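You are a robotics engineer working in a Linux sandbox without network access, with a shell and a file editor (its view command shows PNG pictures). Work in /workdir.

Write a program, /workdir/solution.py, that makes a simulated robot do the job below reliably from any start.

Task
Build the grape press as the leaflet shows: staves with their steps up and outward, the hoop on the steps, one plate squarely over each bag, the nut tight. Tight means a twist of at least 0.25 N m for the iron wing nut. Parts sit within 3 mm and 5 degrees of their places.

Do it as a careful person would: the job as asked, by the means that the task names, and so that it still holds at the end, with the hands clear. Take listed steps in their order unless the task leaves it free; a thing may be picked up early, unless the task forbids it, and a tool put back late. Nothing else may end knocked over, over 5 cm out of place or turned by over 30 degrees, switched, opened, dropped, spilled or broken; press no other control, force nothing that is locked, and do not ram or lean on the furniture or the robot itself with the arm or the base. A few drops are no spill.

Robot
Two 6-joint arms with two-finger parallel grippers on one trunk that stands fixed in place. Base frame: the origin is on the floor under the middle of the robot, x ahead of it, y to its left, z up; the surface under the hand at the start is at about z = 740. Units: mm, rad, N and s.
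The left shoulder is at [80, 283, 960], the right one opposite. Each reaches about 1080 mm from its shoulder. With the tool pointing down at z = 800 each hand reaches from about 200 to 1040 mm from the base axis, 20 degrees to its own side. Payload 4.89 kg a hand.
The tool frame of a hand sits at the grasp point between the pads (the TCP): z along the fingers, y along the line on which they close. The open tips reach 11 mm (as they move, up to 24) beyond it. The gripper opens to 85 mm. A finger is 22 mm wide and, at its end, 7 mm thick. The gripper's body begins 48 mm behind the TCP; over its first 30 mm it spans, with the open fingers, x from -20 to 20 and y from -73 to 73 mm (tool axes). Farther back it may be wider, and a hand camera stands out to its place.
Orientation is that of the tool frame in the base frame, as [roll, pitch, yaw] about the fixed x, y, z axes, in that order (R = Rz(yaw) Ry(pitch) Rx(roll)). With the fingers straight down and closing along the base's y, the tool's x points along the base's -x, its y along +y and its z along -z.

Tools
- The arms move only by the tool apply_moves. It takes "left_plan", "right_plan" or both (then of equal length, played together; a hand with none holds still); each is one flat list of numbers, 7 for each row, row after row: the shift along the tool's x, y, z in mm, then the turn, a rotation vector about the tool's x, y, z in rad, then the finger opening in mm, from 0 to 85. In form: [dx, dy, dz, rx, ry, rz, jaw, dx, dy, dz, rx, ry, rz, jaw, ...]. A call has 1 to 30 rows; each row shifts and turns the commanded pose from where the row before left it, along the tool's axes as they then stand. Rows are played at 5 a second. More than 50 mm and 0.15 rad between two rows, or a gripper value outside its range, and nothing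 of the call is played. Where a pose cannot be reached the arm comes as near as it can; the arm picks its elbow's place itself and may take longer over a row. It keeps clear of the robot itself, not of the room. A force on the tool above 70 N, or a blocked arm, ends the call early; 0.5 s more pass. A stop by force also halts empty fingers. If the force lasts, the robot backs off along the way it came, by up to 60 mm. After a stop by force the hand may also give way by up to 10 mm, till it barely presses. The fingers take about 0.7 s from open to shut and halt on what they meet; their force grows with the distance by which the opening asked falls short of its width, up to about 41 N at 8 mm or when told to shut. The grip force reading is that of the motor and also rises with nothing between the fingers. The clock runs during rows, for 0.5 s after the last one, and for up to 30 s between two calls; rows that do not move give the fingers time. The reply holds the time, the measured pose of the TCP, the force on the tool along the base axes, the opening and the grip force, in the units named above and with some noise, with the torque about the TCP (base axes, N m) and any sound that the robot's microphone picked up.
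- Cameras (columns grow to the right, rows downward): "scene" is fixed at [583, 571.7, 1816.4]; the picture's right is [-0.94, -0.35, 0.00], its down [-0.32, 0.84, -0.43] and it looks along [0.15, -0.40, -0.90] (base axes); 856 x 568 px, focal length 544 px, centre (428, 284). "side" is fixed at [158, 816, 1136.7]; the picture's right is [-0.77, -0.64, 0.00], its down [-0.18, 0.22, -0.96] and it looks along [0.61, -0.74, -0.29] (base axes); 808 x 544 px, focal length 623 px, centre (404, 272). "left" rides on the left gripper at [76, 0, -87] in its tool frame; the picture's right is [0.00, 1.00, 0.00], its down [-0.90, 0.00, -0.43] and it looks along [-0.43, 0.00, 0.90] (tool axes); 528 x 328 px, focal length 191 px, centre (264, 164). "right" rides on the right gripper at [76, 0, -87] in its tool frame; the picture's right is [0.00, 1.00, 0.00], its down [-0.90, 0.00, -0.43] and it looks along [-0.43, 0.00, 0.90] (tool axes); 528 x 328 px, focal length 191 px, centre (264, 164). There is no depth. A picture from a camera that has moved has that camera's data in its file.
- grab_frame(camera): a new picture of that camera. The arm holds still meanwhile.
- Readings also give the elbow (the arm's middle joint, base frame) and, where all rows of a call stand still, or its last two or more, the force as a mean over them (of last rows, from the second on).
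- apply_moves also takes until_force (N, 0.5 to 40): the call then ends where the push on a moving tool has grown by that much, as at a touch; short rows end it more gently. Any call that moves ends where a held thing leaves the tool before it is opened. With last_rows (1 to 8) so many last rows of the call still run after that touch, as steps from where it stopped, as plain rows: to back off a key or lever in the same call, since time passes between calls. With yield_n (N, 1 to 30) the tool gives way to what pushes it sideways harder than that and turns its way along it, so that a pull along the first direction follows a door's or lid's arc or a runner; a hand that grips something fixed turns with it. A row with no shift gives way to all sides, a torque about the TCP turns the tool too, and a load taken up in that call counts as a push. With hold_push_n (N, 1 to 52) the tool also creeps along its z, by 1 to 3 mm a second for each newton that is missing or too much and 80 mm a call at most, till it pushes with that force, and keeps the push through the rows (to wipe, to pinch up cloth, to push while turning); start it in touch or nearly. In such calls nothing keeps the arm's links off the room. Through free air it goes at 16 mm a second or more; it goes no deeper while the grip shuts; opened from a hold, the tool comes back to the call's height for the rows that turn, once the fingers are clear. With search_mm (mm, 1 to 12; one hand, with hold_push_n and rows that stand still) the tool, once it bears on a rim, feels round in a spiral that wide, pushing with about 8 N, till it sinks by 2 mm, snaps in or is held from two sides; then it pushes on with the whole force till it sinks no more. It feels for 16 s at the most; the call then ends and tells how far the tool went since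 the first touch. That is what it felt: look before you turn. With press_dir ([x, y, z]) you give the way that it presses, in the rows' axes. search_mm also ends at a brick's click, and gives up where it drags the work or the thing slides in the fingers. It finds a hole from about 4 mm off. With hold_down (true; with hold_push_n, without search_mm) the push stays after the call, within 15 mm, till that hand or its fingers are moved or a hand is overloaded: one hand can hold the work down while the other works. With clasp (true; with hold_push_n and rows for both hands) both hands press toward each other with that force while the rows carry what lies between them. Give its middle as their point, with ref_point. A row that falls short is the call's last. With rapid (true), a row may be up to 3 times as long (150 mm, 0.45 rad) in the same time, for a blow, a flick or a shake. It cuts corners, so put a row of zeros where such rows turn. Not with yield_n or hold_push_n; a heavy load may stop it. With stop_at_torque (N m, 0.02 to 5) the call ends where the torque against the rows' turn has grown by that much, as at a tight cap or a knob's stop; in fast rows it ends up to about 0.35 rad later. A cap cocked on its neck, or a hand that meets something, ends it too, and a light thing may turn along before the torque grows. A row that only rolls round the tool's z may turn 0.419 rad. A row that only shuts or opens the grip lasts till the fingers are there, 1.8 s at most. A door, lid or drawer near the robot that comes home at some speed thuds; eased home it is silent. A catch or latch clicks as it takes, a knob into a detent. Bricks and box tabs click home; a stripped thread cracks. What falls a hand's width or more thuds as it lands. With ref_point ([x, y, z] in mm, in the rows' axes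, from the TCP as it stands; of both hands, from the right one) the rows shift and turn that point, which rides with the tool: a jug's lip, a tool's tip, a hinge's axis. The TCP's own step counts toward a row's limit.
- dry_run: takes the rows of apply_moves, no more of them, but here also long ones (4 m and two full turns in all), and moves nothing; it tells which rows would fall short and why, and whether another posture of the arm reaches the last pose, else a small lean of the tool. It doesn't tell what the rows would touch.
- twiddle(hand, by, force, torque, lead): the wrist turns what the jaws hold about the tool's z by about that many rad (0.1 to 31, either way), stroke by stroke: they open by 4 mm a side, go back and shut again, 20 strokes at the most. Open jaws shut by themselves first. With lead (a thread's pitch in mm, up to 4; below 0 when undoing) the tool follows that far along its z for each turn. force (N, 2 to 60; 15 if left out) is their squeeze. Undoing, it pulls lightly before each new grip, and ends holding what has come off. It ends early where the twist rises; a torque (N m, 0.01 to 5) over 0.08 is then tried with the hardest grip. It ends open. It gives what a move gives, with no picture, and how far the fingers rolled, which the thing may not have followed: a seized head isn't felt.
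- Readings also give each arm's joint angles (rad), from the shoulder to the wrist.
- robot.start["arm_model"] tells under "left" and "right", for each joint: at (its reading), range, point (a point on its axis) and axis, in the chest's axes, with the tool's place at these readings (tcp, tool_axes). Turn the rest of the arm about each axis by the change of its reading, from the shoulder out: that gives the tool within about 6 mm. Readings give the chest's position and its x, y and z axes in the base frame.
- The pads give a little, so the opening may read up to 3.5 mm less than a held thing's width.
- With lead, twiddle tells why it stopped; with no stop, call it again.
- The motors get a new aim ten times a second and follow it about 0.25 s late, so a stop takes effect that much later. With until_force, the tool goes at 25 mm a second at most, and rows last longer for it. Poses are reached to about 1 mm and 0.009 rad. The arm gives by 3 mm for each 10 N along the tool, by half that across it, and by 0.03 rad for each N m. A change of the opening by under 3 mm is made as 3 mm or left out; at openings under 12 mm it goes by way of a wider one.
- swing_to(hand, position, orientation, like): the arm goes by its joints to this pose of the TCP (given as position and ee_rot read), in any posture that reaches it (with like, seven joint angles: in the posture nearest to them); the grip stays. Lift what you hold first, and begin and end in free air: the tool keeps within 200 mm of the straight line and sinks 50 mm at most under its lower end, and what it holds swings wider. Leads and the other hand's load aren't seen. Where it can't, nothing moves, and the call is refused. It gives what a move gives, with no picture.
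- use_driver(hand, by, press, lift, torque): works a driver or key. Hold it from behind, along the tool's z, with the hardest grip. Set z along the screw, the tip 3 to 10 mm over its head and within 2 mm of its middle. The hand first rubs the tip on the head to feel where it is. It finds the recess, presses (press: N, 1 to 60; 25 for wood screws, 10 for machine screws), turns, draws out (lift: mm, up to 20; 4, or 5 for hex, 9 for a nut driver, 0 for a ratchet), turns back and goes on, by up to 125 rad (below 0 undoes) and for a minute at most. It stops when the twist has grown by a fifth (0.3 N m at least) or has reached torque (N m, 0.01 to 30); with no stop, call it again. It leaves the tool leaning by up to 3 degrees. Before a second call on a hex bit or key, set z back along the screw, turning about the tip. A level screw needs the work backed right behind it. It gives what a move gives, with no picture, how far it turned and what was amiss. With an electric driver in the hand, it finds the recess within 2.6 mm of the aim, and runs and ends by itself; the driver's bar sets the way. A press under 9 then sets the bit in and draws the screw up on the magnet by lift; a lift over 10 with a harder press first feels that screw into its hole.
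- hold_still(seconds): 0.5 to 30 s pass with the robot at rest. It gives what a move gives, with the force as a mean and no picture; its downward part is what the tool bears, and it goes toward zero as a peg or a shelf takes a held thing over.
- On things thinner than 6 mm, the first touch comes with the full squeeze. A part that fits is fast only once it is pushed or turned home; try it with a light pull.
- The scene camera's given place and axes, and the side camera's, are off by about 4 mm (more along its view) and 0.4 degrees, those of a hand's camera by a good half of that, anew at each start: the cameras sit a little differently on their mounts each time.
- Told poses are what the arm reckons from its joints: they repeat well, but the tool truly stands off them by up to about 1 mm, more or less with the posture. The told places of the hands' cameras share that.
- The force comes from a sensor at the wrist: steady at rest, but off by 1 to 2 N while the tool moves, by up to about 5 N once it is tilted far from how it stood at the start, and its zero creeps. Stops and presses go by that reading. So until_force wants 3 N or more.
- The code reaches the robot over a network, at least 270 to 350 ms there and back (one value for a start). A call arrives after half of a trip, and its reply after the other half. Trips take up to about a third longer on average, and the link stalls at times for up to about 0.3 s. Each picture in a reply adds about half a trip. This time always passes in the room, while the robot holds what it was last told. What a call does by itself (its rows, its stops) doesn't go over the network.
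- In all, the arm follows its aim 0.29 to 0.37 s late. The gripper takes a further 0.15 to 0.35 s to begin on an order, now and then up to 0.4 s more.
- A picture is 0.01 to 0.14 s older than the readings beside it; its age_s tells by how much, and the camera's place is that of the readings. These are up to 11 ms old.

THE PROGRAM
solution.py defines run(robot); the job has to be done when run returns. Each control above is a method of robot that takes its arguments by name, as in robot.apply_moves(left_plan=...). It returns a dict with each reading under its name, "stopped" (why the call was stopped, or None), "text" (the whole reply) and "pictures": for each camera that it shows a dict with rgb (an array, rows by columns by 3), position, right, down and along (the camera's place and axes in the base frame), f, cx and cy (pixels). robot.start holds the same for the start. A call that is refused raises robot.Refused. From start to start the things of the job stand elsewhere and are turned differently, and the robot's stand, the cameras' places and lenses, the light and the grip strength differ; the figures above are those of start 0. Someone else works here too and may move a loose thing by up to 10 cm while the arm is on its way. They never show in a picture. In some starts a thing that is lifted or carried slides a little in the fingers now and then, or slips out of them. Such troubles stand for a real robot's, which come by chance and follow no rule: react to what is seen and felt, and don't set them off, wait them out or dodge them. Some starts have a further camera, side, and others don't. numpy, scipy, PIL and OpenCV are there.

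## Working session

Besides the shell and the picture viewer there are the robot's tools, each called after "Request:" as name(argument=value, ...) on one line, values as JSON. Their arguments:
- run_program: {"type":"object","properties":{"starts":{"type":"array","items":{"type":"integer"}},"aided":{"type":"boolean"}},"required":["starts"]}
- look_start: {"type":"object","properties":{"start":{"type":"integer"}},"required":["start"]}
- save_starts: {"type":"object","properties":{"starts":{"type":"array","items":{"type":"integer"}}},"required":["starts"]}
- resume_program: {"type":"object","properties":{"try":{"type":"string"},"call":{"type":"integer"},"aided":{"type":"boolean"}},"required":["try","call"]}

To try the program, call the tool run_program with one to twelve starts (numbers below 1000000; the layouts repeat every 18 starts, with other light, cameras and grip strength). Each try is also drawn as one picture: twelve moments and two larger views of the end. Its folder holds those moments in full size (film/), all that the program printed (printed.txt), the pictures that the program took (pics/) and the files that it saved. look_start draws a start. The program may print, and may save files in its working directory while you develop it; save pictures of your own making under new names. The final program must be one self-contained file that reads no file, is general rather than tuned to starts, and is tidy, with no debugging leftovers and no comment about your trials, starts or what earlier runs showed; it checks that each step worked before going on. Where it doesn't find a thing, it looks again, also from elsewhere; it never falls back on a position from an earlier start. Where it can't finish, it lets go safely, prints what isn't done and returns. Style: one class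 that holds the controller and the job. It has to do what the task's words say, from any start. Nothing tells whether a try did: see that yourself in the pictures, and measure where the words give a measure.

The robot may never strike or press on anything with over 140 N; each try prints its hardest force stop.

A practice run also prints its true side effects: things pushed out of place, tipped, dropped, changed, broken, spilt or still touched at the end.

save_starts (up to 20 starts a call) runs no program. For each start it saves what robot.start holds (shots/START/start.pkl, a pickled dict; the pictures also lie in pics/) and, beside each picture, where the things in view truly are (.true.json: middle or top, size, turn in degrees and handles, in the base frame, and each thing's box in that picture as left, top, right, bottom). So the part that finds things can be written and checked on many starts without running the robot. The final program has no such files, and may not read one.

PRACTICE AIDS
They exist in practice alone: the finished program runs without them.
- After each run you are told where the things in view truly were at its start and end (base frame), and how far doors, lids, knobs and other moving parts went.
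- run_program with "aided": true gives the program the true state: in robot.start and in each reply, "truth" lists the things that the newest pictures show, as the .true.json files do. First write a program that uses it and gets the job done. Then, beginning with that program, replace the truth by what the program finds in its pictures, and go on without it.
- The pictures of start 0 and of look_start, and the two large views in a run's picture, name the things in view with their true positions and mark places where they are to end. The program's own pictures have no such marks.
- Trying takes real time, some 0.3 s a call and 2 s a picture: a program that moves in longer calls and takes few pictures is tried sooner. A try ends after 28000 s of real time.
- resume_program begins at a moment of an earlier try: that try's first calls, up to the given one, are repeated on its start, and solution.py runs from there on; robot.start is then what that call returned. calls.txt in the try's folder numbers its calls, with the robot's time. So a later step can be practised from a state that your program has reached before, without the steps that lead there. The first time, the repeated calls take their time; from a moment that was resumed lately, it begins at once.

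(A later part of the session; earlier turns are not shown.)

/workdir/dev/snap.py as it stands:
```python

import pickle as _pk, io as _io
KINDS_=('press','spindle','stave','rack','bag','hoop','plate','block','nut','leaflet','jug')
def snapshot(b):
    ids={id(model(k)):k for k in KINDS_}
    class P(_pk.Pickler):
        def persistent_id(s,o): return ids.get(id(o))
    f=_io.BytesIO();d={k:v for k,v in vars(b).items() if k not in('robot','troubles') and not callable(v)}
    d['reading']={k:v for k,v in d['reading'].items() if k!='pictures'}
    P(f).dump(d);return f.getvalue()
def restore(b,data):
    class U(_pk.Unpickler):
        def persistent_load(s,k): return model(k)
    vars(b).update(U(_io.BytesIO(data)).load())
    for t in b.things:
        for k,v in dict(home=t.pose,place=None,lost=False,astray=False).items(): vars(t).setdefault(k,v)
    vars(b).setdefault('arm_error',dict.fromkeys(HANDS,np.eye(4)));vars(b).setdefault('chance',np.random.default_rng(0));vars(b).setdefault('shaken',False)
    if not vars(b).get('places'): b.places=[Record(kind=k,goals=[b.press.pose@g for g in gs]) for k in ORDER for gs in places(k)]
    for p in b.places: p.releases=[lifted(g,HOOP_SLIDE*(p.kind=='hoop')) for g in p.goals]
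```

Request:
run_program(starts=[0,2,11,13], aided=true)

```text
start 0: the program ran to its end; ended at 1344 s after 486 calls; force stops 0; side effects: none; picture: runs/023_start0/film.png
truly, at the start (base frame, mm): stave middle [689.0, 220.0, 796.0], turned 165.0 degrees; stave middle [733.0, 208.0, 796.0], turned 165.0 degrees; stave middle [778.0, 196.0, 796.0], turned 165.0 degrees; stave middle [822.0, 183.0, 796.0], turned 165.0 degrees; stave middle [867.0, 171.0, 796.0], turned 165.0 degrees; stave middle [911.0, 159.0, 796.0], turned 165.0 degrees; stave middle [650.0, -191.0, 796.0], turned -154.0 degrees; stave middle [691.0, -170.0, 796.0], turned -154.0 degrees; stave middle [732.0, -150.0, 796.0], turned -154.0 degrees; stave middle [774.0, -129.0, 796.0], turned -154.0 degrees; stave middle [815.0, -109.0, 796.0], turned -154.0 degrees; stave middle [856.0, -88.0, 796.0], turned -154.0 degrees; iron hoop middle [768.0, 419.0, 748.0], turned -21.0 degrees; grape bag middle [587.0, 307.0, 765.0], turned 79.0 degrees; half plate middle [878.0, -325.0, 759.0], turned -21.0 degrees; grape bag middle [656.0, -400.0, 765.0], turned -96.0 degrees
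truly, at the end (base frame, mm): stave middle [689.0, 220.0, 796.0], turned 165.0 degrees; stave middle [733.0, 208.0, 796.0], turned 165.0 degrees; stave middle [869.0, 123.0, 747.0], turned 154.0 degrees; stave middle [822.0, 184.0, 796.0], turned 165.0 degrees; stave middle [867.0, 171.0, 796.0], turned 165.0 degrees; stave middle [911.0, 159.0, 796.0], turned 165.0 degrees; stave middle [649.0, -190.0, 796.0], turned -154.0 degrees; stave middle [691.0, -169.0, 796.0], turned -154.0 degrees; stave middle [732.0, -149.0, 796.0], turned -154.0 degrees; stave middle [824.0, -19.0, 835.0], turned -15.0 degrees; stave middle [823.0, 19.0, 835.0], turned 15.0 degrees; stave middle [804.0, -54.0, 835.0], turned -45.0 degrees; iron hoop middle [768.0, 419.0, 748.0], turned -21.0 degrees; grape bag middle [710.0, 0.0, 810.0], turned 90.0 degrees; half plate middle [884.0, -320.0, 759.0], turned -24.0 degrees; grape bag middle [790.0, 0.0, 810.0], turned -90.0 degrees

start 2: the program ran to its end; ended at 1032 s after 356 calls; force stops 0; side effects: none; picture: runs/023_start2/film.png
truly, at the start (base frame, mm): stave middle [554.0, 306.0, 796.0], turned 177.0 degrees; stave middle [600.0, 304.0, 796.0], turned 177.0 degrees; stave middle [646.0, 302.0, 796.0], turned 177.0 degrees; stave middle [692.0, 300.0, 796.0], turned 177.0 degrees; stave middle [738.0, 298.0, 796.0], turned 177.0 degrees; stave middle [784.0, 296.0, 796.0], turned 177.0 degrees; stave middle [511.0, -67.0, 796.0], turned -174.0 degrees; stave middle [557.0, -62.0, 796.0], turned -174.0 degrees; stave middle [603.0, -56.0, 796.0], turned -174.0 degrees; stave middle [649.0, -51.0, 796.0], turned -174.0 degrees; stave middle [694.0, -46.0, 796.0], turned -174.0 degrees;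 stave middle [740.0, -41.0, 796.0], turned -174.0 degrees; iron hoop middle [730.0, 471.0, 748.0], turned 93.0 degrees; grape bag middle [487.0, 131.0, 765.0], turned -92.0 degrees; half plate middle [730.0, -226.0, 759.0], turned -102.0 degrees; grape bag middle [502.0, -236.0, 765.0], turned -78.0 degrees
truly, at the end (base frame, mm): stave middle [554.0, 306.0, 796.0], turned 177.0 degrees; stave middle [600.0, 304.0, 796.0], turned 177.0 degrees; stave middle [646.0, 302.0, 796.0], turned 177.0 degrees; stave middle [724.0, 120.0, 835.0], turned 15.0 degrees; stave middle [704.0, 154.0, 835.0], turned 45.0 degrees; stave middle [784.0, 296.0, 796.0], turned 177.0 degrees; stave middle [511.0, -67.0, 796.0], turned -174.0 degrees; stave middle [557.0, -62.0, 796.0], turned -174.0 degrees; stave middle [603.0, -56.0, 796.0], turned -174.0 degrees; stave middle [622.0, 27.0, 815.0], turned -111.0 degrees; stave middle [704.0, 47.0, 835.0], turned -45.0 degrees; stave middle [723.0, 81.0, 835.0], turned -15.0 degrees; iron hoop middle [730.0, 471.0, 748.0], turned 93.0 degrees; grape bag middle [611.0, 99.0, 810.0], turned 90.0 degrees; half plate middle [730.0, -226.0, 759.0], turned -102.0 degrees; grape bag middle [691.0, 100.0, 810.0], turned -90.0 degrees

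start 11: the program ran to its end; ended at 1173 s after 469 calls; force stops 0; side effects: none; picture: runs/023_start11/film.png
truly, at the start (base frame, mm): stave middle [670.0, 111.0, 796.0], turned 179.0 degrees; stave middle [716.0, 111.0, 796.0], turned 179.0 degrees; stave middle [762.0, 110.0, 796.0], turned 179.0 degrees; stave middle [808.0, 109.0, 796.0], turned 179.0 degrees; stave middle [854.0, 108.0, 796.0], turned 179.0 degrees; stave middle [900.0, 107.0, 796.0], turned 179.0 degrees; stave middle [694.0, -252.0, 796.0], turned -177.0 degrees; stave middle [739.0, -249.0, 796.0], turned -177.0 degrees; stave middle [785.0, -247.0, 796.0], turned -177.0 degrees; stave middle [831.0, -244.0, 796.0], turned -177.0 degrees; stave middle [877.0, -242.0, 796.0], turned -177.0 degrees; stave middle [923.0, -239.0, 796.0], turned -177.0 degrees; iron hoop middle [814.0, 320.0, 748.0], turned -92.0 degrees; grape bag middle [671.0, 274.0, 765.0], turned -88.0 degrees; half plate middle [1026.0, -440.0, 759.0], turned -97.0 degrees; grape bag middle [686.0, -391.0, 765.0], turned -61.0 degrees
truly, at the end (base frame, mm): stave middle [670.0, 111.0, 796.0], turned 179.0 degrees; stave middle [716.0, 111.0, 796.0], turned 179.0 degrees; stave middle [820.0, 24.0, 835.0], turned 75.0 degrees; stave middle [853.0, 4.0, 835.0], turned 45.0 degrees; stave middle [874.0, -30.0, 835.0], turned 15.0 degrees; stave middle [900.0, 107.0, 796.0], turned 179.0 degrees; stave middle [685.0, -210.0, 764.0], turned -87.0 degrees; stave middle [820.0, -124.0, 835.0], turned -75.0 degrees; stave middle [785.0, -247.0, 796.0], turned -177.0 degrees; stave middle [831.0, -245.0, 796.0], turned -177.0 degrees; stave middle [873.0, -70.0, 835.0], turned -15.0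 degrees; stave middle [854.0, -103.0, 835.0], turned -45.0 degrees; iron hoop middle [814.0, 320.0, 748.0], turned -92.0 degrees; grape bag middle [839.0, -50.0, 810.0], turned -91.0 degrees; half plate middle [1026.0, -440.0, 759.0], turned -97.0 degrees; grape bag middle [760.0, -50.0, 810.0], turned 89.0 degrees

start 13: the program ran to its end; ended at 884 s after 305 calls; force stops 0; side effects: none; picture: runs/023_start13/film.png
truly, at the start (base frame, mm): stave middle [524.0, 225.0, 796.0], turned 166.0 degrees; stave middle [569.0, 214.0, 796.0], turned 166.0 degrees; stave middle [614.0, 203.0, 796.0], turned 166.0 degrees; stave middle [658.0, 192.0, 796.0], turned 166.0 degrees; stave middle [703.0, 181.0, 796.0], turned 166.0 degrees; stave middle [748.0, 171.0, 796.0], turned 166.0 degrees; stave middle [510.0, -108.0, 796.0], turned -175.0 degrees; stave middle [555.0, -104.0, 796.0], turned -175.0 degrees; stave middle [601.0, -100.0, 796.0], turned -175.0 degrees; stave middle [647.0, -96.0, 796.0], turned -175.0 degrees; stave middle [693.0, -92.0, 796.0], turned -175.0 degrees; stave middle [739.0, -88.0, 796.0], turned -175.0 degrees; iron hoop middle [662.0, 411.0, 748.0], turned 109.0 degrees; grape bag middle [495.0, 355.0, 765.0], turned 89.0 degrees; half plate middle [615.0, -268.0, 759.0], turned -89.0 degrees; grape bag middle [519.0, -335.0, 765.0], turned -106.0 degrees
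truly, at the end (base frame, mm): stave middle [524.0, 225.0, 796.0], turned 166.0 degrees; stave middle [569.0, 214.0, 796.0], turned 166.0 degrees; stave middle [614.0, 203.0, 796.0], turned 166.0 degrees; stave middle [724.0, 69.0, 835.0], turned 15.0 degrees; stave middle [703.0, 181.0, 796.0], turned 166.0 degrees; stave middle [748.0, 171.0, 796.0], turned 166.0 degrees; stave middle [510.0, -108.0, 796.0], turned -175.0 degrees; stave middle [556.0, -104.0, 796.0], turned -175.0 degrees; stave middle [602.0, -100.0, 796.0], turned -175.0 degrees; stave middle [647.0, -96.0, 796.0], turned -175.0 degrees; stave middle [787.0, -66.0, 747.0], turned -104.0 degrees; stave middle [724.0, 30.0, 835.0], turned -15.0 degrees; iron hoop middle [662.0, 411.0, 748.0], turned 109.0 degrees; grape bag middle [610.0, 50.0, 810.0], turned 90.0 degrees; half plate middle [610.0, -281.0, 759.0], turned -85.0 degrees; grape bag middle [691.0, 50.0, 810.0], turned 91.0 degrees
```

```bash
cd /workdir && cat dev/sum.sh && dev/sum.sh 023 60 | cut -c1-220
```

```text
#!/bin/bash
# short account of the tries of a batch
for d in /workdir/runs/$1*; do echo "== $(basename $d): $(grep -c '^MOVE' $d/printed.txt) moves, $(grep -o '^#[0-9]* t[0-9]*' $d/printed.txt | tail -1), $(grep '^real time' $d/printed.txt)"
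awk '/^#[0-9]/{n=$1} /^Trying|^locate|Trouble|Error|^Not|^The |^Stopped/{print "   " n, substr($0,1,170)}' $d/printed.txt | head -${2:-14}; grep '^twist' $d/printed.txt | tail -1 | cut -c1-12 | tr '\n' ' '; grep '^nut' $d/printed.txt | tail -1; done
== 023_start0: 18 moves, #486 t1344, real time 1833 cpu 164
   #37 Trying again, as the bag slipped out of the fingers.
   #47 locate bag 0.84 [ 669.72 -401.74  765.  ] [0. 0. 1.] [ 1.   -0.05  0.  ] spot [ 718.53 -328.62  755.3 ] hover -0.8
   #58 The dev drop bag 4/25 at [ -47. -365.   77.]
   #58 Trying again, as the bag slipped out of the fingers.
   #68 locate bag 0.81 [ 708.36 -368.73  765.  ] [0. 0. 1.] [1.   0.01 0.  ] spot [ 702.28 -365.22  755.3 ] hover -0.8
   #77 Trying again, as the bag slipped out of the fingers.
   #87 locate bag 0.73 [ 830.58 -366.84  762.83] [-0.84  0.54  0.01] [ 0.12  0.2  -0.97] spot [ 786.46 -256.45  755.3 ] hover -6.3
   #115 locate bag 0.68 [ 830.77 -366.03  762.01] [-0.85  0.53  0.03] [ 0.11  0.22 -0.97] spot [ 828.7  -363.44  755.3 ] hover -8.0
   #138 locate bag 0.74 [ 762.16 -362.71  761.5 ] [-0.84 -0.54  0.04] [ 0.02 -0.1  -0.99] spot [ 709.61 -380.17  755.3 ] hover -1.3
   #164 locate bag 0.51 [ 692.27 -259.19  761.71] [-0.01 -0.17  0.99] [-0.22 -0.96 -0.16] spot [ 709.61 -300.17  755.3 ] hover -20.1
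   #166 Trying again, as the bag is not where it was.
   #175 locate bag 0.72 [ 694.71 -256.41  759.94] [0.13 0.99 0.06] [-0.11  0.07 -0.99] spot [ 692.27 -259.19  755.3 ] hover -3.2
   #198 locate bag 0.86 [ 753.69 -441.46  765.  ] [0. 0. 1.] [0.61 0.8  0.  ] spot [ 769.61 -420.17  755.3 ] hover -0.8
   #223 The dev drop bag 19/26 at [-87.   6. 132.]
   #223 Trying again, as the bag slipped out of the fingers.
   #233 locate bag 0.74 [651.2   -1.62 822.3 ] [-0.53 -0.02  0.85] [-0.85 -0.03 -0.53] spot [662.74   5.62 814.3 ] hover -4.1
   #278 The dev drop stave 20/39 at [ 51. -84. 210.]
   #278 Trying again, as the stave slipped out of the fingers.
   #288 locate stave 0.85 [774.41 -98.   805.47] [-0.78 -0.63 -0.02] [-0.01  0.04 -1.  ] spot [800.4  -83.93 807.73] hover -0.9
   #332 The dev drop stave 1/48 at [  64. -108.  129.]
   #332 Trying again, as the stave slipped out of the fingers.
   #342 locate stave 0.83 [ 813.   -109.22  795.18] [0. 0. 1.] [-0.9  -0.43  0.  ] spot [ 813.9  -107.81  777.3 ] hover -53.6
   #397 The dev drop stave 19/32 at [ 45. 134. 187.]
   #397 Trying again, as the stave slipped out of the fingers.
   #407 locate stave 0.92 [869.05 123.04 747.  ] [ 0.98 -0.21  0.  ] [ 0. -0. -1.] spot [794.43 134.2  755.3 ] hover -20.7
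   #416 Trying again, as no grip takes the stave any further.
   #425 locate stave 0.95 [869.03 122.86 747.  ] [ 0.98 -0.21 -0.  ] [-0.  0. -1.] spot [869.05 123.04 755.3 ] hover -20.7
   #425 The dev skip stave no grip [119. 123.   7.] [ 0.98 -0.21 -0.  ]
   #425 Trying again, as The truth value of an array with more than one element is ambiguous. Use a.any() or a.all().
   #434 locate stave 0.94 [869.07 122.97 747.  ] [ 0.98 -0.21 -0.  ] [ 0.  0. -1.] spot [869.03 122.86 755.3 ] hover -20.7
   #434 The dev skip stave no grip [119. 123.   7.] [ 0.98 -0.21 -0.  ]
   #434 Trying again, as The truth value of an array with more than one element is ambiguous. Use a.any() or a.all().
   #442 locate stave 0.95 [869.11 123.02 747.  ] [ 0.98 -0.21 -0.  ] [-0.  0. -1.] spot [869.07 122.97 755.3 ] hover -20.7
   #442 The dev skip stave no grip [120. 123.   7.] [ 0.98 -0.21 -0.  ]
   #442 Trying again, as The truth value of an array with more than one element is ambiguous. Use a.any() or a.all().
   #451 locate stave 0.95 [868.86 123.01 747.  ] [ 0.98 -0.2  -0.  ] [ 0.  0. -1.] spot [869.11 123.02 755.3 ] hover -20.7
   #451 The dev skip stave no grip [119. 123.   7.] [ 0.98 -0.2  -0.  ]
   #451 Trying again, as The truth value of an array with more than one element is ambiguous. Use a.any() or a.all().
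   #459 locate stave 0.9 [869.03 123.06 747.  ] [ 0.98 -0.21  0.  ] [ 0.  0. -1.] spot [868.86 123.01 755.3 ] hover -20.7
   #459 The dev skip stave no grip [119. 123.   7.] [ 0.98 -0.21  0.  ]
   #459 Trying again, as The truth value of an array with more than one element is ambiguous. Use a.any() or a.all().
   #468 locate stave 0.94 [868.89 122.92 747.  ] [ 0.98 -0.21 -0.  ] [ 0.  0. -1.] spot [869.03 123.06 755.3 ] hover -20.7
   #468 The dev skip stave no grip [119. 123.   7.] [ 0.98 -0.21 -0.  ]
   #468 Trying again, as The truth value of an array with more than one element is ambiguous. Use a.any() or a.all().
   #477 locate stave 0.92 [869.04 122.84 747.  ] [ 0.98 -0.2  -0.  ] [-0.  0. -1.] spot [868.89 122.92 755.3 ] hover -20.7
   #477 The dev skip stave no grip [119. 123.   7.] [ 0.98 -0.2  -0.  ]
   #477 Trying again, as The truth value of an array with more than one element is ambiguous. Use a.any() or a.all().
   #485 locate stave 0.93 [869.06 123.3  746.12] [ 0.98 -0.21  0.  ] [ 0.02  0.06 -1.  ] spot [869.04 122.84 755.3 ] hover -20.7
   #485 The dev skip stave no grip [119. 123.   6.] [ 0.98 -0.21  0.  ]
   #485 Trying again, as The truth value of an array with more than one element is ambiguous. Use a.any() or a.all().
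   #485 Stopped, as the work makes no headway. Not done: placing 9 x stave, placing 1 x hoop, placing 2 x plate, placing 1 x block, placing 1 x nut, tightening the nut.
== 023_start11: 18 moves, #469 t1172, real time 1701 cpu 158
   #85 Trying again, as the stave has slid in the fingers.
   #101 locate stave 0.96 [747.02 211.95 747.  ] [ 1.    0.03 -0.  ] [-0.  0. -1.] spot [720.19 209.63 755.3 ] hover -0.8
   #163 Trying again, as the stave does not go into its place.
   #178 locate stave 0.95 [713.15 206.38 790.  ] [0. 0. 1.] [0.87 0.49 0.  ] spot [720.19 209.63 755.3 ] hover -0.8
   #217 Trying again, as the stave does not go into its place.
   #233 locate stave 0.96 [712.27 206.61 790.  ] [0. 0. 1.] [0.87 0.49 0.  ] spot [720.19 209.63 755.3 ] hover -0.8
   #270 The dev drop stave 5/32 at [ 123. -186.  121.]
   #270 Trying again, as the stave slipped out of the fingers.
   #280 locate stave 0.64 [ 904.89 -269.71  770.87] [ 0.07 -1.   -0.05] [ 0.53  0.08 -0.84] spot [ 923.41 -236.5   777.3 ] hover -5.2
   #331 The dev drop stave 13/36 at [ 14. 142. 178.]
   #331 Trying again, as the stave slipped out of the fingers.
   #342 locate stave 0.92 [805.98  71.66 812.01] [ 0.01 -0.41  0.91] [-1.    0.06  0.04] spot [814.48  91.3  777.3 ] hover -0.2
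   #426 The dev drop stave 13/23 at [ -58. -100.  214.]
   #426 Trying again, as the stave slipped out of the fingers.
   #436 locate stave 0.91 [ 685.69 -210.94  763.07] [ 0.09 -0.93  0.35] [ 0.02 -0.35 -0.94] spot [ 742.54 -150.15  813.3 ] hover -2.9
   #452 Trying again, as there is no clear way for the arm.
   #453 Trying again, as there is no clear way for the arm.
   #454 Trying again, as there is no clear way for the arm.
   #455 Trying again, as there is no clear way for the arm.
   #456 Trying again, as there is no clear way for the arm.
   #457 Trying again, as there is no clear way for the arm.
   #458 Trying again, as there is no clear way for the arm.
   #459 Trying again, as there is no clear way for the arm.
   #460 Trying again, as there is no clear way for the arm.
   #461 Trying again, as there is no clear way for the arm.
   #462 Trying again, as there is no clear way for the arm.
   #463 Trying again, as there is no clear way for the arm.
   #464 Trying again, as there is no clear way for the arm.
   #464 Stopped, as the work makes no headway. Not done: placing 6 x stave, placing 1 x hoop, placing 2 x plate, placing 1 x block, placing 1 x nut, tightening the nut.
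== 023_start13: 11 moves, #305 t884, real time 1140 cpu 101
   #39 The dev drop bag 8/31 at [ -28. -257.  152.]
   #39 Trying again, as the bag slipped out of the fingers.
   #50 locate bag 0.77 [ 659.97 -224.84  765.  ] [0. 0. 1.] [-0.96  0.27  0.  ] spot [ 623.05 -207.    764.94] hover -14.3
   #95 The dev drop stave 9/38 at [  89. -131.  159.]
   #95 Trying again, as the stave slipped out of the fingers.
   #105 locate stave 0.89 [715.45 -99.24 801.25] [-0.51 -0.35  0.79] [-0.85  0.04 -0.53] spot [740.28 -80.63 777.3 ] hover -41.8
   #147 The dev drop stave 34/43 at [ 71.  30. 164.]
   #147 Trying again, as the stave slipped out of the fingers.
   #157 locate stave 0.88 [711.56  58.3  844.96] [-0.33 -0.32  0.89] [0.92 0.09 0.37] spot [721.81  80.44 813.6 ] hover -49.2
   #202 Trying again, as the stave is not where it was.
   #210 locate stave 0.92 [692.89 -93.1  795.61] [-0.05 -0.    1.  ] [-1.   -0.08 -0.05] spot [694.39 -91.97 796.  ] hover -17.5
   #222 The dev drop stave 33/35 at [ 54. -55. 128.]
   #222 Trying again, as the stave slipped out of the fingers.
   #232 locate stave 0.88 [787.17 -66.63 747.  ] [-0.38  0.93 -0.  ] [-0. -0.  1.] spot [704.73  -4.68 800.3 ] hover -0.8
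   #241 Trying again, as no grip takes the stave any further.
   #250 locate stave 0.93 [787.05 -66.37 747.  ] [-0.38  0.93 -0.  ] [0. 0. 1.] spot [787.17 -66.63 755.3 ] hover -0.8
   #250 The dev skip stave no grip [ 136. -117.    7.] [-0.38  0.93 -0.  ]
   #250 Trying again, as The truth value of an array with more than one element is ambiguous. Use a.any() or a.all().
   #259 locate stave 0.84 [787.31 -66.35 747.  ] [-0.37  0.93 -0.  ] [0. 0. 1.] spot [787.05 -66.37 755.3 ] hover -0.8
   #259 The dev skip stave no grip [ 136. -117.    7.] [-0.37  0.93 -0.  ]
   #259 Trying again, as The truth value of an array with more than one element is ambiguous. Use a.any() or a.all().
   #268 locate stave 0.93 [787.1 -66.3 747. ] [-0.38  0.93 -0.  ] [-0.  0.  1.] spot [787.31 -66.35 755.3 ] hover -0.8
   #268 The dev skip stave no grip [ 136. -116.    7.] [-0.38  0.93 -0.  ]
   #268 Trying again, as The truth value of an array with more than one element is ambiguous. Use a.any() or a.all().
   #277 locate stave 0.83 [787.06 -66.31 747.  ] [-0.38  0.93 -0.  ] [0. 0. 1.] spot [787.1 -66.3 755.3] hover -0.8
   #277 The dev skip stave no grip [ 136. -116.    7.] [-0.38  0.93 -0.  ]
   #277 Trying again, as The truth value of an array with more than one element is ambiguous. Use a.any() or a.all().
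   #286 locate stave 0.92 [787.29 -66.5  747.  ] [-0.38  0.93 -0.  ] [0. 0. 1.] spot [787.06 -66.31 755.3 ] hover -0.8
   #286 The dev skip stave no grip [ 136. -117.    7.] [-0.38  0.93 -0.  ]
   #286 Trying again, as The truth value of an array with more than one element is ambiguous. Use a.any() or a.all().
   #295 locate stave 0.94 [787.2  -66.46 747.  ] [-0.38  0.93 -0.  ] [0. 0. 1.] spot [787.29 -66.5  755.3 ] hover -0.8
   #295 The dev skip stave no grip [ 136. -117.    7.] [-0.38  0.93 -0.  ]
   #295 Trying again, as The truth value of an array with more than one element is ambiguous. Use a.any() or a.all().
   #304 locate stave 0.83 [787.12 -66.22 747.  ] [-0.38  0.93 -0.  ] [-0. -0.  1.] spot [787.2  -66.46 755.3 ] hover -0.8
   #304 The dev skip stave no grip [ 136. -116.    7.] [-0.38  0.93 -0.  ]
   #304 Trying again, as The truth value of an array with more than one element is ambiguous. Use a.any() or a.all().
   #304 Stopped, as the work makes no headway. Not done: placing 10 x stave, placing 1 x hoop, placing 2 x plate, placing 1 x block, placing 1 x nut, tightening the nut.
== 023_start2: 15 moves, #356 t1032, real time 1326 cpu 121
   #38 The dev drop bag 1/34 at [-143. -335.   60.]
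   #38 Trying again, as the bag slipped out of the fingers.
   #49 locate bag 0.84 [ 511.18 -236.8   765.  ] [0. 0. 1.] [0.97 0.23 0.  ] spot [ 506.81 -235.8   755.3 ] hover -0.8
   #77 The dev drop bag 45/48 at [-62. -23. 114.]
   #77 Trying again, as the bag slipped out of the fingers.
   #87 locate bag 0.82 [588.87  68.52 824.9 ] [0. 0. 1.] [-1.    0.06  0.  ] spot [588.3  77.1 814.3] hover 0.1
   #147 The dev drop stave 1/32 at [  44. -146.   96.]
   #147 Trying again, as the stave slipped out of the fingers.
   #157 locate stave 0.92 [693.8  -45.97 795.43] [0. 0. 1.] [-0.99 -0.17  0.  ] spot [693.99 -46.14 777.3 ] hover -17.4
   #211 The dev drop stave 20/27 at [ 16. -92. 136.]
   #211 Trying again, as the stave slipped out of the fingers.
   #221 locate stave 0.89 [621.94  26.99 814.86] [-0.91  0.4   0.06] [-0.27 -0.72  0.64] spot [665.72   7.33 814.3 ] hover -5.8
   #230 Trying again, as no grip takes the stave any further.
   #239 locate stave 0.91 [622.33  27.01 815.01] [-0.91  0.41  0.06] [-0.28 -0.73  0.63] spot [621.94  26.99 812.2 ] hover -5.5
   #245 Trying again, as the fingers met something on the way to the stave.
   #257 locate stave 0.92 [622.07  26.97 815.15] [-0.91  0.4   0.06] [-0.28 -0.73  0.63] spot [622.11  27.09 811.5 ] hover -4.1
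   #272 Trying again, as the fingers met something on the way to the stave.
   #284 locate stave 0.87 [621.9   27.11 815.06] [-0.91  0.41  0.07] [-0.28 -0.72  0.63] spot [622.06  26.99 811.5 ] hover -5.6
   #299 Trying again, as the fingers met something on the way to the stave.
   #311 locate stave 0.91 [622.18  27.01 815.41] [-0.91  0.41  0.06] [-0.28 -0.73  0.63] spot [621.91  27.08 812.2 ] hover -5.2
   #326 Trying again, as the fingers met something on the way to the stave.
   #338 locate stave 0.87 [622.14  27.02 815.17] [-0.91  0.41  0.06] [-0.28 -0.72  0.64] spot [622.14  27.   811.5 ] hover -5.6
   #353 Trying again, as the fingers met something on the way to the stave.
   #353 Stopped, as the work makes no headway. Not done: placing 8 x stave, placing 1 x hoop, placing 2 x plate, placing 1 x block, placing 1 x nut, tightening the nut.
```

```bash
cd /workdir && wc -l src/* && cat dev/x_drop.py && cat dev/hook.py && cat build.sh
```

```text
  252 src/a_shapes.py
  375 src/b_vision.py
  163 src/c_arm.py
  232 src/d_grips.py
  739 src/e_job.py
 1761 total

# ---- injected slips early in the carry; what can't be recovered is skipped
def dev_run(robot):
    b=PressBuilder(robot);rng=np.random.default_rng(int(abs(robot.start['left_position'][0])*10+_time.time())%100000)
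    play,seat,choose,locate=b.play,b.seat,b.choose,b.locate
    def my_seat():
        t=b.load.thing;h=b.load.hand
        if rng.random()<DROP[t.kind] and getattr(t,'drops',0)<1:
            rows=[];b.play=lambda h,p,**o:rows.extend(p);aim=dict(b.aim);res=b.resume;b.resume=lambda h:None
            try: b.travel(h,lifted(b.load.goal,b.load.rise)@inv(b.load.offset))
            finally: b.play=play;b.resume=res;b.aim=aim
            k=max(1,int(len(rows)*rng.uniform(0.1,1.0)**1.5));t.drops=1
            play(h,rows[:k-1]);load,b.load=b.load,None;b.jaw[h]=min(load.width+8,85);play(h,rows[k-1:k]*1);b.jaw[h]=0;play(h,[b.aim[h]])
            t.pose=b.tool(h)@load.offset;b.load=load
            print('The dev drop',t.kind,f'{k}/{len(rows)} at',(middle_of(t)-b.press.pose[:3,3]).round())
            b.check_load('left the tool')
        return seat()
    def skip(t,why):
        print('The dev skip',t.kind,why,(middle_of(t)-b.press.pose[:3,3]).round(),t.pose[:3,2])
        if t.kind in('hoop','bag','stave'): b.places.remove(b.open_places(t.kind)[0]);t.kind='jug';t.lost=False
        else: raise KeyError('dev end')
    def my_choose(place):
        try: return choose(place)
        except RuntimeError as e:
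            t=[t for t in b.things if t.lost][0];t.nogrip=getattr(t,'nogrip',0)+1
            if t.nogrip>1: skip(t,'no grip')
            raise
    def my_locate(t):
        try: return locate(t)
        except RuntimeError as e:
            if 'nowhere' in str(e): skip(t,'unseen');t.pose=lifted(t.pose,-500)
            raise
    b.seat,b.choose,b.locate=my_seat,my_choose,my_locate
    b.tighten=lambda nut:None
    try: b.build()
    except KeyError: b.withdraw()
DROP=dict(bag=0.3,stave=0.65,hoop=0.8,plate=0.7,block=0.7,nut=0.8)

# ---- dev hook
import pickle as _pk, time as _time, traceback as _tb
np.set_printoptions(precision=2,suppress=True,linewidth=200)
class _Spy:
    def __init__(s,r):
        s.r=r;s.start=r.start;s.Refused=r.Refused;s.n=0;s.log=[];s.owner=None;s.t0=_time.time()
        s.keep('start',{},r.start)
    def keep(s,name,kw,o):
        d={k:v for k,v in o.items() if k!='pictures'}
        d['pictures']={c:{k:v for k,v in p.items() if k!='rgb'} for c,p in o.get('pictures',{}).items()}
        s.log.append((name,kw,d))
    def __getattr__(s,name):
        f=getattr(s.r,name)
        def g(**kw):
            s.n+=1
            try: o=f(**kw)
            except s.Refused as e:
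                print(f'#{s.n} REFUSED {name} {e}');s.log.append((name,kw,str(e)));raise
            s.keep(name,kw,o)
            if name!='grab_frame' and name!='dry_run':
                h='left' if 'left_plan' in kw or kw.get('hand')=='left' else 'right'
                n=len(kw.get(h+'_plan',[]))//7;opt={k:v for k,v in kw.items() if 'plan' not in k}
                extra=[l for l in o['text'].splitlines() if (l.split(':')[0] not in s.start or l.startswith('sound')) and 'joints allow' not in l]
                print(f"#{s.n} t{o['t']:.0f} {h[0]} n{n}",np.array(o[h+'_position']).round(1),'F',o[h+'_force'],'w',o[h+'_gripper_width'],o[h+'_grasp_force'],opt or '',o['stopped'] or '',' | '.join(extra)[:260])
            else: print(f'#{s.n} {name}',kw.get('camera',''))
            return o
        return g
_choose=PressBuilder.choose
def _snap_choose(self,place):
    n=self.robot.n;open(f'state_{n:04d}.pkl','wb').write(snapshot(self));print('==== STEP',place.kind,'after call',n)
    return _choose(self,place)
PressBuilder.choose=_snap_choose
_look=PressBuilder.look
def _snap_look(self,camera):
    if self.table is not None: open(f'look_{self.robot.n+1:04d}.pkl','wb').write(snapshot(self))
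    return _look(self,camera)
PressBuilder.look=_snap_look
_locate=PressBuilder.locate
def _say_locate(self,thing):
    print('==== LOCATE',thing.kind,'after call',self.robot.n);return _locate(self,thing)
PressBuilder.locate=_say_locate
_run=run
def run(robot):
    spy=_Spy(robot)
    try: (globals().get('dev_run') or _run)(spy)
    except Exception: _tb.print_exc(file=__import__('sys').stdout)
    finally:
        _pk.dump(spy.log,open('log.pkl','wb'))
        print('real time',round(_time.time()-spy.t0),'cpu',round(_time.process_time()))
        print(' '*2500)
#!/bin/bash
# ./build.sh [final | extra dev files]
cd /workdir
if [ "$1" = final ]; then cat src/*.py | grep -v '#D$' > solution.py; else cat src/*.py dev/snap.py dev/hook.py "$@" > solution.py; fi
python -m py_compile solution.py && wc -l solution.py
```

```bash
cd /workdir && cat src/a_shapes.py
```

```text
"""Builds the grape press: bags, staves, hoop, half plates, block and wing nut.

Every part has a model made of convex solids. The models are searched for by colour,
fitted to the edges in the hand cameras' pictures, and used to plan grips and paths.
Units are mm, rad and N; a pose is a 4 x 4 matrix in the base frame.
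"""
import itertools
from collections import Counter
from contextlib import suppress
from functools import lru_cache
from types import SimpleNamespace as Record

import cv2
import numpy as np
from numpy.linalg import inv, norm
from scipy.sparse.csgraph import dijkstra
from scipy.spatial import ConvexHull
from scipy.spatial.transform import Rotation

PI = np.pi
HANDS = ("left", "right")
SIDE = {"left": 1, "right": -1}
TABLE = 740.0

# The press, in heights over the table and distances from the spindle.
FLOOR, SOCKET_TOP, SPINDLE_TOP, SOCKET_RADIUS = 45.0, 59.0, 185.0, 76.5
STEP, STAVE_TOP, BAG_TOP, PLATE_TOP, BLOCK_TOP = 78.0, 100.0, 50.0, 37.5, 26.0
RACK_FLOOR, RACK_TOP, RACK_PITCH = 6.0, 22.0, 46.0


# ---------------------------------------------------------------- poses and solids

def frame(shift=(0, 0, 0), turn=(0, 0, 0)):
    pose = np.eye(4)
    pose[:3, :3] = Rotation.from_rotvec(np.array(turn, float)).as_matrix()
    pose[:3, 3] = shift
    return pose


def yawed(angle):
    return frame(turn=(0, 0, angle))


def lifted(pose, height):
    return frame((0, 0, height)) @ pose


def about(axes, shift=(0, 0, 0), turn=(0, 0, 0)):
    """The move that shifts along and turns about the given axes."""
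    return axes @ frame(shift, turn) @ inv(axes)


def apply(pose, points):
    return np.asarray(points, float) @ pose[:3, :3].T + pose[:3, 3]


def turn_of(pose):
    return Rotation.from_matrix(pose[:3, :3]).as_rotvec()


def yaw_of(pose):
    return np.arctan2(pose[1, 0], pose[0, 0])


def gap(first, second):
    """Distance and angle between two poses."""
    between = inv(first) @ second
    return norm(between[:3, 3]), norm(turn_of(between))


def blend(first, second, share):
    """The pose at that share of the straight way from one pose to another."""
    between = inv(first) @ second
    return first @ frame(between[:3, 3] * share, turn_of(between) * share)


def circle(count):
    return np.arange(count) * 2 * PI / count


def box(xs, ys, zs):
    return np.array(list(itertools.product(xs, ys, zs)), float)


def slab(outline, half_width):
    return np.array([(x, y, z) for x, z in outline for y in (-half_width, half_width)], float)


def lathe(outline, angles):
    return np.array([(r * np.cos(a), r * np.sin(a), z) for r, z in outline for a in angles])


def ring(outline, count):
    return [lathe(outline, (a, a + 2 * PI / count)) for a in circle(count)]


def segment(radius, chord, z):
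    """The part of a circle beyond a chord that lies at that distance along x."""
    end = np.arccos(chord / radius)
    return lathe([(radius, z)], np.linspace(-end, end, 25))


def skin(solid, spacing):
    """Points all over the surface of a convex solid."""
    points = []
    for corners in solid[ConvexHull(solid).simplices]:
        sides = norm(corners - np.roll(corners, 1, axis=0), axis=1)
        a, b, c = np.roll(corners, 1 - int(sides.argmin()), axis=0)
        along = np.linspace(0, 1, int(sides.max() / spacing) + 2)[:, None, None]
        across = np.linspace(0, 1, int(sides.min() / spacing) + 2)[None, :, None]
        points.append((c + along * (a + across * (b - a) - c)).reshape(-1, 3))
    return np.vstack(points)


def thinned(points, spacing):
    return points[np.unique(np.round(points / spacing), axis=0, return_index=True)[1]]


def depths(shape, points):
    """For each point and each solid of the shape, how far outside of it the point lies."""
    beyond = points @ shape.planes[:, :3].T + shape.planes[:, 3]
    return np.maximum.reduceat(beyond, shape.starts, axis=1)


def hides(shape, points, eye):
    """Which points the shape hides from the eye; all in the shape's own frame."""
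    at_point = points @ shape.planes[:, :3].T + shape.planes[:, 3]
    at_eye = shape.planes[:, :3] @ eye + shape.planes[:, 3]
    crossing = at_point / (at_point - at_eye + 1e-9)
    enter = np.where(at_point > 0, np.where(at_eye > 0, 2, crossing), 0)
    leave = np.where((at_point <= 0) & (at_eye > 0), crossing, 1)
    return (np.maximum.reduceat(enter, shape.starts, axis=1)
            < np.minimum.reduceat(leave, shape.starts, axis=1)).any(axis=1)


def make_shape(solids, spacing=2.5):
    """Planes, edge points and surface points of a list of (colour, convex solid)."""
    planes, rows = [], []
    for _, solid in solids:
        hull = ConvexHull(solid)
        faces = hull.equations
        planes.append(faces[np.unique(faces.round(4), axis=0, return_index=True)[1]])
        for face, corner in np.ndindex(hull.neighbors.shape):
            other = hull.neighbors[face, corner]
            if other > face and faces[face, :3] @ faces[other, :3] < 0.9995:
                a, b = solid[np.delete(hull.simplices[face], corner)]
                count = max(1, int(norm(b - a) / spacing))
                rows += [(a + (b - a) * (i + 0.5) / count, (b - a) / norm(b - a),
                          faces[face, :3], faces[other, :3]) for i in range(count)]
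    cloud = thinned(np.vstack([skin(solid, spacing) for _, solid in solids]), spacing)
    shape = Record(planes=np.vstack(planes), starts=np.cumsum([0] + [len(p) for p in planes[:-1]]),
                   colours=[colour for colour, _ in solids], cloud=cloud,
                   solids=[solid for _, solid in solids],
                   middle=(cloud.min(axis=0) + cloud.max(axis=0)) / 2,
                   radius=norm(np.ptp(cloud, axis=0)) / 2)
    points, tangents, first, second = np.array(rows).transpose(1, 0, 2)
    cosine = (first * second).sum(axis=1, keepdims=True)
    sine = np.sqrt(1 - cosine ** 2 + 1e-9)
    over_first, over_second, over_edge = (
        depths(shape, points + 0.1 * way).min(axis=1) < 0
        for way in (first / 2 + (cosine * first - second) / sine,
                    second / 2 + (cosine * second - first) / sine, first + second))
    real = ~(over_first & over_second) & (over_edge | ~(over_first | over_second))
    out = np.where(over_edge[:, None], np.where(over_first, 1, -1)[:, None] * (second - first),
                   first + second)
    shape.edges = Record(points=points[real], tangents=tangents[real], out=out[real],
                         first=first[real], second=second[real], nook=over_edge[real],
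                         sharp=cosine[real, 0] < 0.85)
    return shape


@lru_cache(None)
def model(kind):
    """The shape of a thing; its origin is where it stands, on its axis if it has one."""
    if kind == "press":
        solids = [lathe([(102, FLOOR), (100, 42)], circle(48))]
        solids += ring([(101, FLOOR), (107.8, 58), (112.2, 58), (106.3, 41.5), (101, 42)], 60)
        solids.append(box((-1.7, 1.7), (-62.5, 62.5), (FLOOR, 53)))
        for angle, side in itertools.product(circle(12) + PI / 12, range(4)):
            near, half = (15, 5) if side % 2 else (8, 10)
            wall = slab([(near, FLOOR), (near, SOCKET_TOP - 2.8), (near + 3.8, SOCKET_TOP),
                         (near + 3.8, FLOOR)], half)
            solids.append(apply(yawed(angle) @ frame((SOCKET_RADIUS, 0, 0)) @ yawed(side * PI / 2),
                                wall))
        solids.append(slab([(-106, 44), (-106, 35), (-135, 21), (-138, 29)], 4.5))
        return make_shape([("red", solid) for solid in solids], 3.0)
    if kind == "rim":
        return make_shape([("red", lathe([(112.2, 56), (112.2, 58)], circle(60)))], 4.0)
    if kind == "spindle":
        outline = [(8, FLOOR), (8, SPINDLE_TOP - 3), (6, SPINDLE_TOP)]
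        return make_shape([("white", lathe(outline, circle(16)))])
    if kind == "stave":
        tongue = [(-7, STEP), (-7, STAVE_TOP), (-1.7, STAVE_TOP), (0.9, 93), (0.9, STEP)]
        return make_shape([("wood", box((-7, 7), (-14.2, 14.2), (0, STEP))),
                           ("wood", slab(tongue, 14.2))], 2.0)
    if kind == "rack":
        return make_shape([("wood", box((-138, 138), (-28, 28), (0, RACK_TOP)))], 3.0)
    if kind == "bag":
        shape = make_shape([("purple", np.vstack([
            (segment(62, 18, z) - (40, 0, 0)) * (scale, scale, 1) + (40, 0, 0)
            for low, scale in ((0, 0.83), (5, 0.93), (14, 0.975)) for z in (low, BAG_TOP - low)]))])
        shape.edges.sharp[:] = False
        return shape
    if kind == "hoop":
        solids = ring([(79.4, 0), (79.4, 16), (82.4, 16), (82.4, 0)], 60)
        solids += [box((-2.7, 2.7), (82.2 * end, 106 * end), (0.3, 15.7)) for end in (-1, 1)]
        return make_shape([("iron", solid) for solid in solids])
    if kind == "plate":
        return make_shape([("wood", np.vstack([segment(66.3, 0.8, z) for z in (0, 13.5)])),
                           ("bar", box((26.3, 42.2), (-39.7, 39.7), (13.5, PLATE_TOP)))])
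    if kind == "block":
        boss = ring([(8.7, 12), (8.7, BLOCK_TOP), (19.8, BLOCK_TOP), (19.8, 12)], 30)
        return make_shape([("wood", lathe([(48, 0), (48, 12)], circle(60)))]
                          + [("red", solid) for solid in boss])
    if kind == "nut":
        wing = slab([(15, 4), (15, 19), (45, 29.7), (49.6, 26), (49.6, 17), (45, 10.6)], 3.4)
        solids = ring([(8.3, 0), (8.3, 21.8), (16, 21.8), (16, 0)], 30)
        solids += [apply(yawed(end * PI / 2), wing) for end in (-1, 1)]
        return make_shape([("iron", solid) for solid in solids], 2.0)
    if kind == "clutter":
        return make_shape([("wood", box((-250, 180), (-600, 600), (0, 110)))], 12.0)
    if kind == "leaflet":
        return make_shape([("white", slab([(0, 0), (150, 0), (150, 272), (0, 5)], 210))], 8.0)
    return make_shape([("blue", lathe([(45, 0), (60, 160)], circle(16)))], 8.0)


def finger_tip(opening):
    """How far the finger tips reach beyond the TCP."""
    return 10.6 + 0.93 * (np.sqrt(57.15 ** 2 - (opening / 2 - 4.9) ** 2) - 43)


@lru_cache(None)
def gripper(opening):
    """The convex solids of a hand in its tool frame, pads first, and points on them."""
    def link(joints, half_width):
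        return np.array([(x, y + 6.3 * np.cos(a), z + 6.3 * np.sin(a))
                         for y, z in joints for a in circle(8) for x in (-half_width, half_width)])

    spread, tip = opening / 2 - 4.9, finger_tip(opening)
    drive = 0.588 - np.arcsin(spread / 57.15)
    inner, outer = (12.7 + spread, tip - 44.5), (30.6 + spread, tip - 51)
    knuckle = (30.6 + 31.8 * np.cos(drive), -83.5 + 31.8 * np.sin(drive))
    finger = [box((-11, 11), (opening / 2, opening / 2 + 7), (tip - 38, tip)),
              link([inner, outer, (opening / 2 + 8, tip - 23)], 7.5),
              link([(12.7, -77), inner], 19), link([knuckle, outer], 13.5),
              link([(30.6, -83.5), knuckle], 13.5)]
    solids = [solid * (1, end, 1) for solid in finger for end in (1, -1)]
    solids += [box((-19, 19), (-30, 30), (-98, -50)), lathe([(39, -95), (39, -142)], circle(16)),
               box((60, 96), (-15, 15), (-117, -80)), box((-58, -37), (-20, 20), (-128, -84))]
    cloud = np.vstack([thinned(skin(solid, step), step)
                       for solid, step in zip(solids, [3] * 2 + [5] * 8 + [8] * 4)])
    return Record(solids=solids, cloud=cloud)
```

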